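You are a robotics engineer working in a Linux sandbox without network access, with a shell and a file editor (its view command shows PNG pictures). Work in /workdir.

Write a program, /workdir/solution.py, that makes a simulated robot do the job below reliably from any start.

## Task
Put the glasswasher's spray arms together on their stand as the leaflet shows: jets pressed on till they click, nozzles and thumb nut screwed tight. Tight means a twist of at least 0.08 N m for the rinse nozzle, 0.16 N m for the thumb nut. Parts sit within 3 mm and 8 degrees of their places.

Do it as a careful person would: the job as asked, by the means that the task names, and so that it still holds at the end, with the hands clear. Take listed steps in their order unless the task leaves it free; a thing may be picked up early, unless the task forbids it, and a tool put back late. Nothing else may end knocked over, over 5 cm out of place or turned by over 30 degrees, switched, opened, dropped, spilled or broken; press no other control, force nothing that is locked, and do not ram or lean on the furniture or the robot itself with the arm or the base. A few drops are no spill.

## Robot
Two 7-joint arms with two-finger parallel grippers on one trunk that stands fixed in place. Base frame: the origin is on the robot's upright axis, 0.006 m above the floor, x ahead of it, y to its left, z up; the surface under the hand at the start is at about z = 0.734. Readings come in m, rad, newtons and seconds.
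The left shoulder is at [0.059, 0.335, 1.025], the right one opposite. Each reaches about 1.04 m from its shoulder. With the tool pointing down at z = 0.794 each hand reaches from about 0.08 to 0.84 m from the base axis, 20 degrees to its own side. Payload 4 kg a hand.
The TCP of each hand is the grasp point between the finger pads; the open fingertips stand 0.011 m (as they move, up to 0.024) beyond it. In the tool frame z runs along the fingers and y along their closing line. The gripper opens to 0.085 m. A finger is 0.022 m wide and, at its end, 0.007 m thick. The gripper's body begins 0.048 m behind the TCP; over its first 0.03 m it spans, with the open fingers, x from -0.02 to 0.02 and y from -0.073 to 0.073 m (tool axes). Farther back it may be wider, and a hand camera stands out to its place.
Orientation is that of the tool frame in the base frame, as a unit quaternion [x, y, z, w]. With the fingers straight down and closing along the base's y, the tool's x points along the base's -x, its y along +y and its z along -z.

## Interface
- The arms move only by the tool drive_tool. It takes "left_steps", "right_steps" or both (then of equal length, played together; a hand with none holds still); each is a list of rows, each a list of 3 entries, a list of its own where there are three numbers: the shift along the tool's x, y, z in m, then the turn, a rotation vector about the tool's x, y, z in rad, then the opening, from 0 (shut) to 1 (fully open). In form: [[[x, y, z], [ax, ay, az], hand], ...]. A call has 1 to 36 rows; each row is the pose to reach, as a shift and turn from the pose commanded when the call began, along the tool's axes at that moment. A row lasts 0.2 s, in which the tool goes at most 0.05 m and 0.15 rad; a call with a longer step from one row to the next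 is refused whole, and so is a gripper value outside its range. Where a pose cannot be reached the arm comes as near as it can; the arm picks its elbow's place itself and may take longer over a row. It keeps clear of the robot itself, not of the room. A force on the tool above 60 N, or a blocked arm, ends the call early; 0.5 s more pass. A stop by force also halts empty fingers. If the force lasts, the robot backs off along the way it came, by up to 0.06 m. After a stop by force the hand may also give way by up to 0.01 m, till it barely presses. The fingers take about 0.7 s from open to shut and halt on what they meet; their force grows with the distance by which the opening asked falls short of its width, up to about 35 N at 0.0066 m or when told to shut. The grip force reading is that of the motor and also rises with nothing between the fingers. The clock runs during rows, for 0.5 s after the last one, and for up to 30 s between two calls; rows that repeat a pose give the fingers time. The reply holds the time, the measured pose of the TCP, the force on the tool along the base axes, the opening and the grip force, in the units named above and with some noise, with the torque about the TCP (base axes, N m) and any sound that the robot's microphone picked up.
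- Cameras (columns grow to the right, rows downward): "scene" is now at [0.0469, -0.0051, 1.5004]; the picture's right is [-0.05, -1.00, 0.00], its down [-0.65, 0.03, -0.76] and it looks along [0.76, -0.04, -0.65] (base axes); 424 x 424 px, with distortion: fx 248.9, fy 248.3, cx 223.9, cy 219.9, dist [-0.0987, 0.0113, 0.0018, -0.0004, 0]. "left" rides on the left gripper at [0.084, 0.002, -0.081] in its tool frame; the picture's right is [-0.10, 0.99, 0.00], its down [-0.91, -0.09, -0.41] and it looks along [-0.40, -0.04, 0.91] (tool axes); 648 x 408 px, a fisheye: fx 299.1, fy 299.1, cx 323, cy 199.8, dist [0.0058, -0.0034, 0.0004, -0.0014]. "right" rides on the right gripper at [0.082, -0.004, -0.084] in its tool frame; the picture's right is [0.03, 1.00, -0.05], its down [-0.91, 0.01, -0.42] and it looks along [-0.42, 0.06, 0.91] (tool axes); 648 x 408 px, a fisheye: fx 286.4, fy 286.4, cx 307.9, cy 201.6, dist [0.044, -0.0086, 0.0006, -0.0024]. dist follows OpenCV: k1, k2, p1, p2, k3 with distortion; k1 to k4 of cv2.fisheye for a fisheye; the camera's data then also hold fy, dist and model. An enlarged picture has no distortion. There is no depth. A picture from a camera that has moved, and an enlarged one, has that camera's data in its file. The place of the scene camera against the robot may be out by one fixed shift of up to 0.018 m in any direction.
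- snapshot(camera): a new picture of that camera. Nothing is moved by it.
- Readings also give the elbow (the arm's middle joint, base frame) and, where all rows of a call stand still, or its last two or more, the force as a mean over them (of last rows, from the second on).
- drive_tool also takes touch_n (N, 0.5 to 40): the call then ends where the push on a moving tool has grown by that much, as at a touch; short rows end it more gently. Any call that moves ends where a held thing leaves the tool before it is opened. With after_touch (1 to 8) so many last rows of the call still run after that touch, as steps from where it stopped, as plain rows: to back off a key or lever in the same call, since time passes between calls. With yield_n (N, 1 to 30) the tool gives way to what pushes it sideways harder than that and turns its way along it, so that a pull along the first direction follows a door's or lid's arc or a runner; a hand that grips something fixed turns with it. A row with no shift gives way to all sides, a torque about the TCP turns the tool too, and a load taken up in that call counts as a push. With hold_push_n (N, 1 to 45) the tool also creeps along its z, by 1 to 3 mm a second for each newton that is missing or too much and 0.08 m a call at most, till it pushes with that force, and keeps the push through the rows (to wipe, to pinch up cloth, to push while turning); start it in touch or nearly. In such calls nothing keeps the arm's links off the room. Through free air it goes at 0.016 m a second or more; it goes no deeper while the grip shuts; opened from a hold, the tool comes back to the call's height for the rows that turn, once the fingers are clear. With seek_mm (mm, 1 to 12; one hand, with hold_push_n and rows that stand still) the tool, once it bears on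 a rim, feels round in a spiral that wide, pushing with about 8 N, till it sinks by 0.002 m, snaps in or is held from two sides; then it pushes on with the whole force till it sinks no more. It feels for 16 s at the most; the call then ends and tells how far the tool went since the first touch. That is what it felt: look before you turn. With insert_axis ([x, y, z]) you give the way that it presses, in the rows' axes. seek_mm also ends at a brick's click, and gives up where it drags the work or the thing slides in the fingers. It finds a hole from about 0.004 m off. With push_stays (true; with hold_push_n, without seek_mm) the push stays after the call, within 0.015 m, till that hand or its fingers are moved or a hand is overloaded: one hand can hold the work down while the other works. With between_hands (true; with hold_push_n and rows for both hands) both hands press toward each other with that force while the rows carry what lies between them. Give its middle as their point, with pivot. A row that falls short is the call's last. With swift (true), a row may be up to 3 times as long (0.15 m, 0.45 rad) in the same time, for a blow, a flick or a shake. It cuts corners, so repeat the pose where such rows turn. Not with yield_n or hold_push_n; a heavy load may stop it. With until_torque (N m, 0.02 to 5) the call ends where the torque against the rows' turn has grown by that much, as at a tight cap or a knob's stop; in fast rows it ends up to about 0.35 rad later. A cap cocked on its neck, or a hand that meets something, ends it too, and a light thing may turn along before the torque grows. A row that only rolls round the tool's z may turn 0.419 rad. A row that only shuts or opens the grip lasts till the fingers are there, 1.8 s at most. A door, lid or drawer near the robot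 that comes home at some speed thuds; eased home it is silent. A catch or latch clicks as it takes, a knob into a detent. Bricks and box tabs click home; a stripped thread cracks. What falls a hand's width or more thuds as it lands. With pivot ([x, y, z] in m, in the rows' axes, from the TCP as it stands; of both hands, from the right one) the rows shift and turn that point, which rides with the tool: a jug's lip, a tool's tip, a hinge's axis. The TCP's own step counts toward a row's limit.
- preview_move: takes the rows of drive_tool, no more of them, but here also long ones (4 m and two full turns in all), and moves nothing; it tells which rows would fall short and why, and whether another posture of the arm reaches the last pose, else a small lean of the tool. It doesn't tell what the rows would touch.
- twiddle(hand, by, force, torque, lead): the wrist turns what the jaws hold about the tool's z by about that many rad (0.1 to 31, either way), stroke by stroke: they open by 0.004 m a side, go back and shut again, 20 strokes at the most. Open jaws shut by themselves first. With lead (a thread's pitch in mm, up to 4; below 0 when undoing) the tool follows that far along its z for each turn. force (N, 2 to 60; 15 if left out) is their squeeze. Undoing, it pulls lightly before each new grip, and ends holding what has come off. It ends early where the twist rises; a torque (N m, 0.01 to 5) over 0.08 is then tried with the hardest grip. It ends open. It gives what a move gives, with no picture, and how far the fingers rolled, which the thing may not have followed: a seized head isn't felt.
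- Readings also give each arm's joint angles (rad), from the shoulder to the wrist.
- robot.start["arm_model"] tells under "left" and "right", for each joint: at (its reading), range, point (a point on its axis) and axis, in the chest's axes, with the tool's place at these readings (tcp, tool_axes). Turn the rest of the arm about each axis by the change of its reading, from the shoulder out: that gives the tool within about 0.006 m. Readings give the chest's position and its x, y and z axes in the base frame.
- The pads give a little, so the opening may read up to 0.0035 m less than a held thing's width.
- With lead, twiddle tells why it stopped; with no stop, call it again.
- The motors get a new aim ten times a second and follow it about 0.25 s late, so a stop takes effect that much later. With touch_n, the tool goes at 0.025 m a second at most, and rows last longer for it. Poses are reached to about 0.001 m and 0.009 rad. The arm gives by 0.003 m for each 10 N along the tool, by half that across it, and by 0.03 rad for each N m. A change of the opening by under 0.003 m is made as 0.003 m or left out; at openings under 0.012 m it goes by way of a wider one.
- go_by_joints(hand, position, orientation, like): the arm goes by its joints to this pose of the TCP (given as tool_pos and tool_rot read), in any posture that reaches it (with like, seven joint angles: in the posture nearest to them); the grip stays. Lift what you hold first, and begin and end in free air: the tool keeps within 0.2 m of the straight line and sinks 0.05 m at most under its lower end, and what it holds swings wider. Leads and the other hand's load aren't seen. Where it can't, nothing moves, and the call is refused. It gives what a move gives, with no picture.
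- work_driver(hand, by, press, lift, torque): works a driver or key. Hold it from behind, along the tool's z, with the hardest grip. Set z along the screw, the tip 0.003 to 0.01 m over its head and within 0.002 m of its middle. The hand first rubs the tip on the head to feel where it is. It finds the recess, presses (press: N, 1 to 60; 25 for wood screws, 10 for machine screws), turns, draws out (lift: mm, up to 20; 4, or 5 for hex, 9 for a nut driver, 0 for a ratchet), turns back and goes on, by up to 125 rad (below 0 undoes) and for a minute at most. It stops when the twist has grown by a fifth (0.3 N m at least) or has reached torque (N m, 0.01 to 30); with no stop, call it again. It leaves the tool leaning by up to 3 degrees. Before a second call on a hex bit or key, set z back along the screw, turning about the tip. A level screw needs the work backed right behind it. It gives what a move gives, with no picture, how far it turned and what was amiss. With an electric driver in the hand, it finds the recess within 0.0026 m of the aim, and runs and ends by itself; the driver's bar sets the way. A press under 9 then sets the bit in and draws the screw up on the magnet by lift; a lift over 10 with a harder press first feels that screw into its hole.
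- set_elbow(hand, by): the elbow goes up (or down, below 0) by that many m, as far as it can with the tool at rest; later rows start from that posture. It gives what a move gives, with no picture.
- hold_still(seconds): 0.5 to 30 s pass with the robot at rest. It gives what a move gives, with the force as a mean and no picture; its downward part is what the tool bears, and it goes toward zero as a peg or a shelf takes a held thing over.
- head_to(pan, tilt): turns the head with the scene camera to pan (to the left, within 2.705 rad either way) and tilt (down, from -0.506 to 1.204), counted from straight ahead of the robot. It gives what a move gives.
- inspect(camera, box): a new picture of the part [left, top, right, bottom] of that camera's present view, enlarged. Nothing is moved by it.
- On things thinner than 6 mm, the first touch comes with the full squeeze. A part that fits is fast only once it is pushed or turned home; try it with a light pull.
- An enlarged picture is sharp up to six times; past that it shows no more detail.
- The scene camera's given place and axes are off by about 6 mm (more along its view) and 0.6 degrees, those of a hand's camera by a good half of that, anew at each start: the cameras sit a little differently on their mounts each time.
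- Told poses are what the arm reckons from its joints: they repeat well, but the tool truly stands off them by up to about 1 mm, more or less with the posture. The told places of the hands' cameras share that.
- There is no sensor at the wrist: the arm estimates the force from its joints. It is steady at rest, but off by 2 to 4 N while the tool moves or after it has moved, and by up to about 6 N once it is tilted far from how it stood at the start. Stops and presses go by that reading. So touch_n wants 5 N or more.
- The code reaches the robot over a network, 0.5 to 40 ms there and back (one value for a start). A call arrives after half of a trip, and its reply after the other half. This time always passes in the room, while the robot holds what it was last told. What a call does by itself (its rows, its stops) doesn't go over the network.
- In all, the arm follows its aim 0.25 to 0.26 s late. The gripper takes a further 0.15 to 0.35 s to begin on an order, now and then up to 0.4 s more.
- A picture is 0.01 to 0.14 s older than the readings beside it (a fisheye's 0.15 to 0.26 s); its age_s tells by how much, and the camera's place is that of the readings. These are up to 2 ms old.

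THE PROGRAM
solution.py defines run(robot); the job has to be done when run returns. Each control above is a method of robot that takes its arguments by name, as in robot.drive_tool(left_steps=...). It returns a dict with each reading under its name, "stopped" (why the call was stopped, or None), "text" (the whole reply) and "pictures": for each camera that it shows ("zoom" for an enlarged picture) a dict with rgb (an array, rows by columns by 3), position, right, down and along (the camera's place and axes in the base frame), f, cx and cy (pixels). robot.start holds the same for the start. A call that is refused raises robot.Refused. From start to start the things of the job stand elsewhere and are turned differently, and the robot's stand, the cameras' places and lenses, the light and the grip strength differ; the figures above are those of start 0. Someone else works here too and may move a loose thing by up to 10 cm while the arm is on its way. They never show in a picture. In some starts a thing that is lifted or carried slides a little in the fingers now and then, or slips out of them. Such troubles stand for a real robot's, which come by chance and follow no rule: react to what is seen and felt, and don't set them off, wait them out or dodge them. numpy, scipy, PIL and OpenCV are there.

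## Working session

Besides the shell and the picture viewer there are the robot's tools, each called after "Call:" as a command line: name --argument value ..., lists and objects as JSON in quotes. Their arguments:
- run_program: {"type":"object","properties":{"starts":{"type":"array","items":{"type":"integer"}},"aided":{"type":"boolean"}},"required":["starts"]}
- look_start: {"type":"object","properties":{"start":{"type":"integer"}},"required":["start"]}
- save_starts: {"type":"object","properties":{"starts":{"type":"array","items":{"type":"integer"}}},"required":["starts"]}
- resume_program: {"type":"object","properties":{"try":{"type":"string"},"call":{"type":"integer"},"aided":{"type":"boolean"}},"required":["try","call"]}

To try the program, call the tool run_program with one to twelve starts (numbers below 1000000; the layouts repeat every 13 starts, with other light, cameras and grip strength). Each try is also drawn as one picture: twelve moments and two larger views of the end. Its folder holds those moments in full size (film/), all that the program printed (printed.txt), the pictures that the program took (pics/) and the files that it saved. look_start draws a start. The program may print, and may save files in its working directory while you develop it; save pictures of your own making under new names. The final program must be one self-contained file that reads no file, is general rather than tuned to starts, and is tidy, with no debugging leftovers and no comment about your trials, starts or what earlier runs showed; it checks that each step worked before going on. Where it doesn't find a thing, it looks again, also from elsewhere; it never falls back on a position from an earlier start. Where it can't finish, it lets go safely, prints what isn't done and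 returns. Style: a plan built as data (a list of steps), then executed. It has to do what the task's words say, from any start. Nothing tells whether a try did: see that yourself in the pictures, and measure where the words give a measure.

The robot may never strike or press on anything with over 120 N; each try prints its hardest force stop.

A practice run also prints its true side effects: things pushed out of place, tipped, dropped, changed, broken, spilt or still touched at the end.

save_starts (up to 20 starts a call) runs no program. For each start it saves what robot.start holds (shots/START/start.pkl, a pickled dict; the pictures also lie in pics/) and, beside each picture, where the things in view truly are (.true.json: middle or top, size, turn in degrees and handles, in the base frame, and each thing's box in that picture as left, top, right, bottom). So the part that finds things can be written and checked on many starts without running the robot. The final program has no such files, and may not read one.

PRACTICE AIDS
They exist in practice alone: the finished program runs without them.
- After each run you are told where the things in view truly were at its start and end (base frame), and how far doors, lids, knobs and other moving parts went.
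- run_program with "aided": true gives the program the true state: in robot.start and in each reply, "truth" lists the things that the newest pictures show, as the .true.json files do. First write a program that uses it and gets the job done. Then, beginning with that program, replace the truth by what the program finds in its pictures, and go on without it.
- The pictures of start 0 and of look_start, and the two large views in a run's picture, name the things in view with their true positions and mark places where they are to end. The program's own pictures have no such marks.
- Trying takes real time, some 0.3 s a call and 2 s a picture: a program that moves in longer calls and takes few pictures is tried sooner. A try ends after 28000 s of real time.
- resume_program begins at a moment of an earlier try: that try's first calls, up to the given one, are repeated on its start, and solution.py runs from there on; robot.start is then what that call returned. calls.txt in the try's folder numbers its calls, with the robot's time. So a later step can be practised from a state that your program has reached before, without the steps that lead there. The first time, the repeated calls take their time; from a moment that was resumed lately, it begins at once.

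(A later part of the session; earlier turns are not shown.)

```bash
cd /workdir && ls && wc -l src/*.py && cat tmp/r4.py
```

```text
build.py
old
pics
runs
shots
solution.py
src
start0
tmp
   124 src/a_base.py
   165 src/b_shapes.py
   141 src/c_kit.py
   237 src/d_vision.py
   358 src/e_arm.py
   283 src/f_bench.py
   413 src/g_moves.py
   579 src/h_job.py
    51 src/i_plan.py
   126 src/z_dev.py
  2477 total
exec(open('/workdir/tmp/fin.py').read())
N={'bearing bush':'bush','spacer sleeve':'sleeve','wash jet':'jet','rinse nozzle':'nozzle','thumb nut':'nut'}
def gs(g):
    if not g or not g.arm: return 'none'
    a=g.start@g.hold.pose
    return f'{g.cost:.1f} {g.arm.side} lean {math.asin(g.hold.pose.R[2,0]):.2f} at {(g.hold.pose@(fingertip(g.hold.width)*Z)*1000).round()} w {g.hold.width*1000:.0f} twist {g.arm.twist(a):.2f} stretch {g.arm.stretch(a):.3f}'
for run,side,far in [('059_start85','left',368),('059_start86','right',138)]:
    f=Fin(run); b=f.bench; kind=b.kit['wash arm']; job=f.job
    v=f.view(far,side); tray=min(b.trays,key=lambda t:norm(t.mean(0)-v.pose@(0.39*Z)))
    b.missing=lambda:[kind]
    s,t=max((b.make_out_arm(v,g) for g in b.glimpses(v,b.floor(tray.mean(0)),0.19)),key=lambda r:r[0])
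    others=[Thing(b.kit[N[x['name']]],Pose([*x['centre'][:2],x['foot_top_z'][0]])) for x in f.truth if x['name'] in N]
    if run.endswith('85'): others.append(Thing(b.kit['jet'],upright(b.floor(np.array([.635,.273,0])),0.2)@b.kit['jet'].rest(LYING)))
    for o in (others,[]):
        b.loose=[t]+o
        print(run,att(t.pose),b.jammed_in(t) is not None,gs(job.grasp_for(t,WASH_ARM)))
    base=t.pose
    for name,seat in (('wash arm',WASH_ARM),('rinse arm',RINSE_ARM)):
      for roll in (-.8,-.6,-.4,-.2,.2,.4,.6,.8):
        k=b.kit[name]; p=upright(ORIGIN,base.yaw)@Pose(R=turn(roll*X)); p=p+(b.floor(tray.mean(0))-(p@k.shape.edges[:,0])[:,2].min()*Z)
        u=Thing(k,p); b.loose=[u]; print('   ',name,roll,gs(job.grasp_for(u,seat)))
```

```bash
cd /workdir && cat src/g_moves.py
```

```text
# ---------------------------------------------------------------- moving about the bench

LEANS = (0.0, 0.15, 0.3, 0.42, 0.54, 0.66, 0.8, 0.92)
TIPPING_LEANS = (-0.7, -0.5, -0.3, 0.0, 0.3, 0.5, 0.7, 0.9, 1.05)
PLAY, FARTHEST_JUT, SHOULDER_ROOM = 12 * MM, 32 * MM, 0.12 * spokes(4)
FLATTEST, LONGEST_STROKE, ALONG_THE_ARM = -0.48, 2.4, 0.95
HOLD_DOWN, PULL = 32, 13 * MM

Grasp = namedtuple('Grasp', 'cost arm part start hold goal', defaults=(None,) * 5)


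class Mover:
    """Chooses poses for the hands and takes them there, clear of what is on the bench."""

    def __init__(self, robot):
        self.link, self.bench, self.snags, self.dead_ends = Link(robot), Bench(), [], []
        self.arms = [Arm(self.link, side) for side in ('right', 'left')]
        self.ahead = float(robot.start['head pan, tilt'][0])
        self.mark_area([np.array([arm.pose.p, self.parking(arm).p]) for arm in self.arms])

    def mark_area(self, outlines):
        """Notes the work area: what lies between the shoulders and some outlines is taken to be open above."""
        area = convex(np.vstack(outlines + [arm.shoulder + SHOULDER_ROOM for arm in self.arms]))
        for arm in self.arms:
            arm.area = area

    def parking(self, arm):
        point = arm.shoulder + 0.28 * heading(self.ahead)
        return Pose(np.r_[point[:2], self.bench.overhead + 0.08], tool_axes(self.ahead))

    @property
    def hands(self):
        """The arms whose cameras can be trusted."""
        return [arm for arm in self.arms if arm.calibrated]

    def strain(self, arm, pose):
        """The cost of a pose by reach, wrist twist and how far the hand juts out of the work area."""
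        stretch, twist = arm.stretch(pose), abs(arm.twist(pose))
        if not 0.3 < stretch < REACH or twist > 2.0 or pose.R[2, 2] > FLATTEST:
            return math.inf
        jut, hand = arm.jut(pose), pose @ np.outer((0, -WRIST_TO_TCP), Z)
        if jut > FARTHEST_JUT + max(0.0, -inside(arm.area, pose.p)):
            return math.inf
        if any(norm((hand - self.parking(other).p)[:, :2]).min() < 0.22 for other in self.arms if other is not arm):
            return math.inf
        return (max(0.0, stretch - 0.68, 0.38 - stretch) / 0.04) ** 2 + (twist / 1.3) ** 2 + (jut / 0.03) ** 2

    def crowding(self, arm, pose, body, obstacles):
        """The cost of a pose by how near the hand comes to things, there and on the way down to it."""
        fingers, wrist = ((pose @ shape.skin[:, 0])[:, 2].min() for shape in (body, arm.wrist))
        if min(fingers, wrist - 12 * MM) < self.bench.ground(pose.p)[2] + 1.5 * MM:
            return math.inf
        points = pose.inverse @ obstacles[norm(obstacles - pose.p) < 0.28]
        if body.rise(points, pose.R[2], 1.5 * MM) > 0:
            return math.inf
        return (max(0.0, 9 * MM - body.distance(points)) / (4 * MM)) ** 2

    def cost(self, arm, pose, body, obstacles, headroom):
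        """The whole cost of a pose; it is higher where the fingers have met something before."""
        cost = max(self.strain(arm, pose), self.strain(arm, pose + headroom * Z))
        cost += sum(6 for snag in self.snags if norm(snag.p - pose.p) < 20 * MM and norm(snag.R - pose.R).max() < 0.4)
        return cost + self.crowding(arm, pose, body, obstacles) if math.isfinite(cost) else cost

    def clear_of(self, pose, body, obstacles, margin):
        """The pose, raised as far as the hand needs to be clear of the obstacles."""
        points = pose.inverse @ obstacles[norm(obstacles - pose.p) < 0.35]
        return pose + body.rise(points, pose.R[2], margin) * Z

    def carry(self, arm, goal):
        """Goes up, across and down to a pose, no higher than what lies between calls for."""
        start, body, obstacles = arm.aim, arm.body(), self.bench.obstacles(arm.held)
        line = [start] + arm.route(start, goal, 15 * MM, 0.08)
        margin = 22 * MM if len(line) > 9 else 9 * MM
        heights = np.array([self.clear_of(pose, body, obstacles, margin).p[2] for pose in line])
        heights = np.minimum(np.maximum.accumulate(heights), np.maximum.accumulate(heights[::-1])[::-1])
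        places = np.arange(len(line))
        heights = (heights - 15 * MM * (abs(places[:, None] - places) - 1).clip(min=0)).max(axis=1)
        poses = [start]
        for pose in [pose + (height - pose.p[2]) * Z for pose, height in zip(line, heights)] + [goal]:
            poses += arm.line(poses[-1], arm.within_reach(pose))
        arm.follow_tucked(poses[1:])

    def rise(self, arm):
        """Takes a hand straight up over all the work."""
        if arm.pose.p[2] < self.bench.overhead - 5 * MM:
            arm.follow_tucked(arm.upward(self.bench.overhead - arm.pose.p[2], 25 * MM))

    def travel(self, arm, goal, beside=None):
        """Takes a hand to a pose, with the other hand out of its way unless it is to work beside it."""
        for other in self.arms:
            if other not in (arm, beside):
                self.park(other)
        arm.parked = False
        far = norm((goal.p - arm.pose.p)[:2]) > 0.2 or abs(arm.twist(goal) - arm.twist(arm.pose)) > 0.6
        if far and not arm.held:
            self.rise(arm)
            arm.jump(arm.within_reach(goal + max(0.0, self.bench.overhead - goal.p[2]) * Z))
        self.carry(arm, goal)

    def park(self, arm):
        if not arm.parked:
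            self.rise(arm)
            arm.jump(self.parking(arm))
            arm.parked = True

    def nearest_arm(self, point, arms=None):
        return min(arms or self.hands,
                   key=lambda arm: norm(arm.shoulder - point) - 0.05 * arm.calibrated + 0.03 * arm.parked)

    def overlook(self, arm, point, height=0.39):
        """Takes a hand's camera high over a point of the bench."""
        point, options = self.bench.floor(point), []
        leans, asides, backs = (0.25, 0.4, 0.55, 0.7), (0, -0.3, 0.3), (0, 0.07, -0.07, 0.14, -0.14)
        for lean, aside, back in itertools.product(leans, asides, backs):
            yaw = arm.bearing(point) + aside
            axes = tool_axes(yaw, lean)
            eye = point + height * math.cos(lean - 0.25) * Z - (back + height * math.sin(lean - 0.25)) * heading(yaw)
            pose = Pose(eye - axes @ arm.camera.p, axes)
            pose += max(0.0, self.bench.overhead - pose.p[2]) * Z
            options.append((self.strain(arm, pose) + 8 * lean + 60 * abs(back), pose))
        if not cheapest(options):
            raise Trouble(f'the {arm.side} hand cannot get over {point.round(2)}')
        self.travel(arm, cheapest(options)[1])
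        arm.open(FULL_GAP)

    def viewpoint(self, arm, pose, point, earlier, slant=0.0):
        """A pose near the given one from which a point shows past the hand, and differently than before."""
        body, obstacles, assembly = arm.body(), self.bench.obstacles(arm.held), self.bench.assembly()
        marks = point + MM * Z + 9 * MM * np.vstack([spokes(8), NO_SHIFT])
        marks = marks[~assembly.hides(marks, point + Z)]
        options = []
        for shift in grid(0.06, 0.02) * (1 + 2 * slant):
            reached = arm.within_reach(pose + shift + 24 * MM * Z)
            candidate = self.clear_of(reached + -6 * MM * Z, body, obstacles, 12 * MM)
            camera = candidate @ arm.camera
            sight = unit(camera.p - point)
            behind_hand = body.hides(candidate.inverse @ marks, arm.camera @ (25 * MM * Z))
            hidden = (behind_hand | assembly.hides(marks, camera.p)).mean()
            cost = 20 * hidden + norm(candidate.p - pose.p) / 0.05 + 0.5 * self.strain(arm, candidate)
            cost += (max(0.0, math.acos(-sight @ camera.R[:, 2]) - 0.4) / 0.05) ** 2
            cost += sum(3 for place in self.dead_ends if norm(place - candidate.p) < 25 * MM)
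            for view in earlier:
                cost += (max(0.0, 0.3 - norm(sight - unit(view.pose.p - point))) / 0.08) ** 2
            if slant or not earlier:
                cost += ((norm(sight[:2]) - slant) / (0.05 if slant else 0.15)) ** 2
            options.append((cost, candidate))
        if not cheapest(options):
            raise Trouble(f'the {arm.side} hand cannot get a view of {point.round(2)}')
        return cheapest(options)[1]

    def ways_to_look(self, arm, point):
        """The easy poses of a hand, reckoned from a point, in which its camera faces that point."""
        ways = [tool_axes(arm.bearing(point) + twist, lean)
                for twist, lean in itertools.product((0, 0.5, -0.5, 1, -1, 1.4, -1.4), (0.4, 0.2, 0.55, 0, 0.8, -0.2))
                if lean * abs(math.sin(twist)) < 0.47]
        poses = [Pose(-axes @ (arm.camera @ (0.195 * Z)), axes) for axes in ways]
        return [pose for pose in poses if self.strain(arm, pose + point) < 2.5]

    def calibrate(self, arm, name, top):
        """Looks at the top of one part from many sides to learn how the hand's camera truly sits.

        The first time, this also gives the size of the kit and the height of the table.
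        """
        bench = self.bench
        kind = bench.kit[name]
        guess = np.r_[np.zeros(6), top, 1.0]
        doubt = np.r_[[3 * MM] * 3, [0.005] * 3, 0.01, 0.01, (MM, 0.003) if bench.measured else (0.015, 0.06)]
        state, sightings = guess, []

        def misses(values):
            error, found = Pose(values[:3], turn(values[3:6])), [(values - guess) / doubt]
            for camera, seen in sightings:
                miss = (camera @ error).inverse @ values[6:9] - seen * values[9]
                found.append((miss - 0.8 * unit(seen) * (miss @ unit(seen))) / (0.2 * MM))
            return np.concatenate(found)

        ways = self.ways_to_look(arm, top)
        chosen = [ways[0] @ Pose(back * arm.camera.R[:, 2]) for back in (-0.1, 0.02)]
        askance = [ways[0] @ Pose(arm.camera.R @ [aside, 0.04, -0.06]) for aside in (-0.09, 0.09)]
        chosen += [way for way in askance if self.strain(arm, way + top) < 2.5]
        for _ in range(6):
            chosen.append(max(ways, key=lambda way: min(np.linalg.norm(way.R - other.R) for other in chosen)))
        for way in chosen[:2] + sorted(chosen[2:], key=lambda way: arm.twist(way + top)):
            top = state[6:9]
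            pose = arm.within_reach(way + top)
            if arm.posture(pose + 50 * MM * Z) is None:
                continue
            arm.jump(pose + 50 * MM * Z)
            arm.follow_tucked(arm.line(arm.aim, pose))
            view = arm.look_at(top, kind.radius + 14 * MM)
            shape = kind.core.at(Pose(-kind.height * state[9] * Z), state[9])
            poses = [Pose(top + share * (view.pose.p - top)) for share in np.linspace(-0.12, 0.12, 11)]
            score, found = search([view], shape, poses, grid(14 * MM, MM), MM, [5 * MM] * 3 + [0] * 3)[0]
            if score < 0.45:
                raise Trouble(f'the {name} is not where it was seen')
            sightings.append((view.pose @ arm.mount_error.inverse, view.pose.inverse @ found.p / state[9]))
            state = least_squares(misses, state, x_scale=doubt, loss='soft_l1').x
            arm.mount_error = Pose(state[:3], turn(state[3:6]))
        if len(sightings) < 3 or np.percentile(abs(misses(state)), 85) > 4:
            raise Trouble(f'the views of the {arm.side} camera do not agree')
        arm.calibrated = True
        if not bench.measured:
            bench.table += state[8] - kind.height * state[9] - bench.floor(state[6:9])[2]
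            bench.size, bench.measured = bench.size * state[9], True
            bench.kit = make_kit(bench.size)

    def holds(self, kind, best_lean):
        """The ways to hold an upright part, as (cost, hold)."""
        across, size, holds = 2 * kind.radius, self.bench.size, []
        for lean in LEANS:
            grips = [(0, 0, 0, 3 * MM, across)]
            if kind.round:
                grips += [(6 + abs(x), x * MM, 0, 3 * MM, across) for x in (-6, -3, 3, 6)]
            else:
                places, width, _ = BAR_GRIPS[kind.name]
                grips += [(25 * abs(skew), 0, skew, 3 * MM, across) for skew in (-0.1, 0.1, -0.2, 0.2)]
                grips += [(3, side * places[0] * size, 0, 3 * MM, width * size) for side in (-1, 1)]
            if kind.height > 21.5 * MM:
                grips.append((2 + 20 * lean ** 2, 0, 0, TRAY_RIM - TRAY_FLOOR + 2 * MM, across))
            awkward = ((lean - best_lean) / 0.3) ** 2
            holds += [(cost + awkward, Hold(upright(x * X, skew) @ grip_pose(width, lean, low), width))
                      for cost, x, skew, low, width in grips]
        return holds

    def tipping_holds(self, part):
        """The ways to hold a round part so as to tip it, or by its ends if it lies level, as (cost, hold)."""
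        kind, rest = part.kind, part.kind.rest(part.tilt)
        grips = [(0, yaw, 2 * kind.radius) for yaw in (0, math.pi)]
        if abs(part.tilt - LYING) < 0.1:
            grips += [(2, yaw, kind.height) for yaw in (-math.pi / 2, math.pi / 2)]
        low = (rest @ (kind.height / 2 * Z))[2] - min(kind.height / 2, kind.radius) + 2 * MM
        return [(cost + (lean / 0.7) ** 2 + (x / 4) ** 2,
                 Hold(rest.inverse @ upright(ORIGIN, yaw) @ (grip_pose(width, lean, low) + x * MM * X), width))
                for (cost, yaw, width), lean, x in itertools.product(grips, TIPPING_LEANS, (-7, -4, 0, 4, 7))]

    def choose_grasp(self, part, holds, goals, headroom):
        """The cheapest way to take a part, in one of the holds, to one of the goals, given as (cost, pose)."""
        obstacles, goals, best = self.bench.obstacles(part), ranked(goals), Grasp(math.inf)
        for (awkward, hold), arm in itertools.product(ranked(holds), self.hands):
            effort = awkward + 10 * norm(part.pose.p - arm.shoulder)
            body = arm.body(hold.width + PLAY)
            start = effort < best.cost and cheapest(
                (effort + self.cost(arm, pose @ hold.pose, body, obstacles, 50 * MM), pose)
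                for pose in part.likenesses())
            for extra, goal in goals if start else []:
                if start[0] + extra >= best.cost:
                    break
                cost = start[0] + extra + self.cost(arm, goal @ hold.pose, body, obstacles, headroom)
                if cost < best.cost and all(arm.posture(pose @ hold.pose) is not None for pose in (start[1], goal)):
                    best = Grasp(cost, arm, part, start[1], hold, goal)
        return best

    def choose_stance(self, part, hold_at, gap, turns):
        """The hand and grip for working on a fitted part that needs so many turns.

        Returns the arm, its pose reckoned from the part's top, and how far it can swing clockwise from there.
        """
        obstacles, home, options = self.bench.obstacles(part), self.bench.point(part.seat, part.seat.z), []
        for arm, lean in itertools.product(self.hands, LEANS):
            body, yaws = arm.body(gap), arm.bearing(home) + np.linspace(-1.5, 1.5, 31)
            costs = np.array([self.cost(arm, upright(home, yaw) @ hold_at(lean), body, obstacles, 35 * MM)
                              for yaw in yaws])
            if turns and part.seat.x:
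                costs[abs(wrap(yaws - part.parent.pose.yaw, math.pi)) > ALONG_THE_ARM] = math.inf
            effort = 3 * lean + 0.3 * arm.parked
            for last, first in itertools.combinations(range(len(yaws)), 2):
                swing = min(yaws[first] - yaws[last], LONGEST_STROKE)
                cost = effort + costs[last:first + 1].mean() + 3 * turns / swing
                options.append((cost, arm, lean, yaws[first], swing))
        if not cheapest(options):
            raise Trouble(f'no hand can get at the {part.kind.name}')
        _, arm, lean, yaw, swing = cheapest(options)
        return arm, upright(-part.kind.height * Z, yaw) @ hold_at(lean), swing

    def close_in(self, arm, pose, later=(), up=Z):
        """Lowers the open fingers round something, with the elbow set for the poses that come later."""
        height = arm.aim.p[2] - pose.p[2]
        arm.tuck([*arm.line(arm.aim, pose), *later])
        arm.follow(arm.line(arm.aim, pose + height * up) + [pose + (height - 4 * MM) * up])
        if arm.feel(pose, 8, 3 * MM) and norm(arm.pose.p - pose.p) > 2 * MM:
            self.snags.append(pose)
            raise Trouble('the fingers met something on their way down')

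    def pick(self, grasp):
        """Takes up a loose part."""
        _, arm, part, part.pose, hold, _ = grasp
        kind = part.kind
        self.travel(arm, part.pose @ hold.pose + (np.ptp((part.pose @ kind.core.edges[:, 0])[:, 2]) + 14 * MM) * Z)
        arm.open(max(hold.width, 2 * kind.radius) + PLAY)
        self.bench.check_loose(part, arm.look_at(part.middle, kind.radius * (1 if kind.round else 2) + 14 * MM))
        arm.open(hold.width + PLAY)
        self.close_in(arm, part.pose @ hold.pose, up=Z if kind.round else part.pose.R[:, 2])
        part.came_from = part.pose
        arm.shut_on(hold.width)
        part.attach(arm)
        part.local += -(part.local @ hold.pose.p)[1] * Y
        arm.held, arm.held_width = part, hold.width
        arm.lift(20 * MM, 7 * MM)

    def choose_pair(self, part, tray, width):
        """A hand to grip a spray arm near one end and a hand to press on its tray, each with its pose."""
        obstacles, pulls, presses, options = self.bench.obstacles(), [], [], []
        for arm, lean in itertools.product(self.hands, LEANS):
            for pose, side in itertools.product(part.likenesses(), (-1, 1)):
                pose = pose @ Pose(side * (part.kind.half_length - 32 * MM) * X) @ grip_pose(width, lean, 2.5 * MM)
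                pulls.append((self.cost(arm, pose, arm.body(width + PLAY), obstacles, 50 * MM) + 3 * lean, arm, pose))
        for arm, shift in itertools.product(self.arms, grid(0.04, 0.02)):
            spot, fist = self.bench.floor(tray.mean(axis=0) + shift), arm.body(0)
            for lean, twist in itertools.product(LEANS, (0, -0.4, 0.4)):
                pose = upright(spot, arm.bearing(spot) + twist) @ push_pose(lean, 4 * MM)
                presses.append((self.cost(arm, pose, fist, obstacles, 50 * MM) + 3 * lean, arm, pose))
        for pull, press in itertools.product(ranked(pulls)[:8], presses):
            cost = pull[0] + press[0] + 100 * norm(pull[2].p - press[2].p)
            if pull[1] is not press[1] and math.isfinite(cost):
                one, other = pull[1].footprint(pull[2], width + PLAY), press[1].footprint(press[2], 0)
                room = -max(inside(convex(one), other).max(), inside(convex(other), one).max())
                options.append((cost + (0.05 / room if room > 15 * MM else math.inf), pull[1:], press[1:]))
        if not cheapest(options):
            raise Trouble(f'the {part.kind.name} is jammed in its tray, with no room for both hands')
        return cheapest(options)[1:]

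    def pull_free(self, part):
        """Draws one end of a jammed spray arm up while the other hand holds the tray down, and lays it on the rim."""
        bench, width = self.bench, BAR_GRIPS[part.kind.name][1] * self.bench.size
        tray = bench.jammed_in(part)
        (arm, grip), (helper, rest) = self.choose_pair(part, tray, width)
        hold = part.pose.inverse @ grip
        self.travel(arm, grip + 45 * MM * Z)
        arm.open(FULL_GAP)
        bench.check_loose(part, arm.look(part.points))
        arm.open(width + PLAY)
        grip, outward = part.pose @ hold, np.sign(hold.p[0]) * part.pose.R[:, 0]
        self.close_in(arm, grip)
        helper.open(0)
        self.travel(helper, rest + 25 * MM * Z, arm)
        if not helper.feel(rest + -16 * MM * Z):
            raise Trouble('the floor of the tray is not to be felt')
        helper.hold_down(HOLD_DOWN)
        arm.shut_on(width)
        arm.draw_out(PULL)
        raised = arm.pose.p[2] - grip.p[2]
        arm.glide(arm.aim + 12 * MM * outward, 3 * MM)
        arm.feel(arm.aim + -raised * Z, 5)
        arm.open(width + PLAY)
        arm.lift(45 * MM)
        helper.ease_off(-Z)
        self.park(helper)
        slope = (TRAY_RIM - TRAY_FLOOR) / (2 * part.kind.half_length)
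        heel = part.pose.p - part.kind.half_length * outward
        part.pose = part.pose.turned(slope * np.cross(outward, Z), heel) + 12 * MM * outward
        bench.loose = [other for other in bench.loose if other is part or inside(tray, other.middle) < 0]

    def let_go(self, arm, parent=None, pose=None):
        part, arm.held = arm.held, None
        arm.relax()
        part.attach(parent, pose)
        arm.open(arm.held_width + PLAY)

    def set_down(self, arm, pose):
        """Puts the held part down on the bench at about a pose."""
        part = arm.held
        tool = pose @ part.local.inverse
        self.travel(arm, tool + 25 * MM * Z)
        arm.feel(tool + -2 * MM * Z, 6)
        self.let_go(arm)
        arm.lift(45 * MM, 10 * MM)

    def shove(self, thing, grips, width, shift, angle):
        """Grips a thing of the assembly, slides it by a shift and swings it by an angle round the spindle.

        grips: frames on the thing, on the line between the fingers at the height of their lowest corner.
        """
        bench = self.bench

        def moved(pose, share):
            return pose.turned(share * angle * Z, bench.stand.pose.p) + share * shift

        moving = [other for other in bench.things if other.rides_on(bench.stand if norm(shift) else thing)]
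        everything, resting = bench.obstacles(), bench.obstacles(*moving)
        options = []
        for arm in self.hands:
            body = arm.body(width + PLAY)
            for grip, lean in itertools.product(grips, LEANS):
                hold = grip @ grip_pose(width, lean, 0)
                pose = thing.pose @ hold
                cost = self.cost(arm, pose, body, everything, 60 * MM) + (lean / 0.5) ** 2 + 0.5 * arm.parked
                for share in (0.33, 0.67, 1):
                    cost += self.cost(arm, moved(pose, share), body, resting, 60 * MM) / 3 if math.isfinite(cost) else 0
                options.append((cost, arm, hold, grip))
        if not cheapest(options):
            raise Trouble(f'no hand can get hold of the {thing.kind.name}')
        _, arm, hold, grip = cheapest(options)
        arm.open(width + PLAY)
        over = self.clear_of(thing.pose @ hold + 45 * MM * Z, arm.body(0), everything, 15 * MM)
        self.travel(arm, arm.within_reach(over))
        expected = thing.pose @ grip.p
        bench.track([arm.look(bench.assembly().skin[:, 0])])
        if norm(thing.pose @ grip.p - expected) > 8 * MM:
            raise Trouble(f'the {thing.kind.name} has moved')
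        level = upright(thing.pose @ grip.p, (thing.pose @ grip).yaw) @ grip.inverse @ hold
        count = 4 + int(norm(shift) / (4 * MM) + abs(angle) / 0.05)
        path = [moved(level, (i + 1) / count) for i in range(count)]
        self.close_in(arm, level, path)
        arm.shut_on(width)
        arm.drive(path)
        arm.relax()
        carried = bench.stand if norm(shift) else thing
        carried.pose = moved(carried.pose, 1)
        arm.open(width + PLAY)
        arm.lift(over.p[2] - level.p[2], 10 * MM)
        return arm
```

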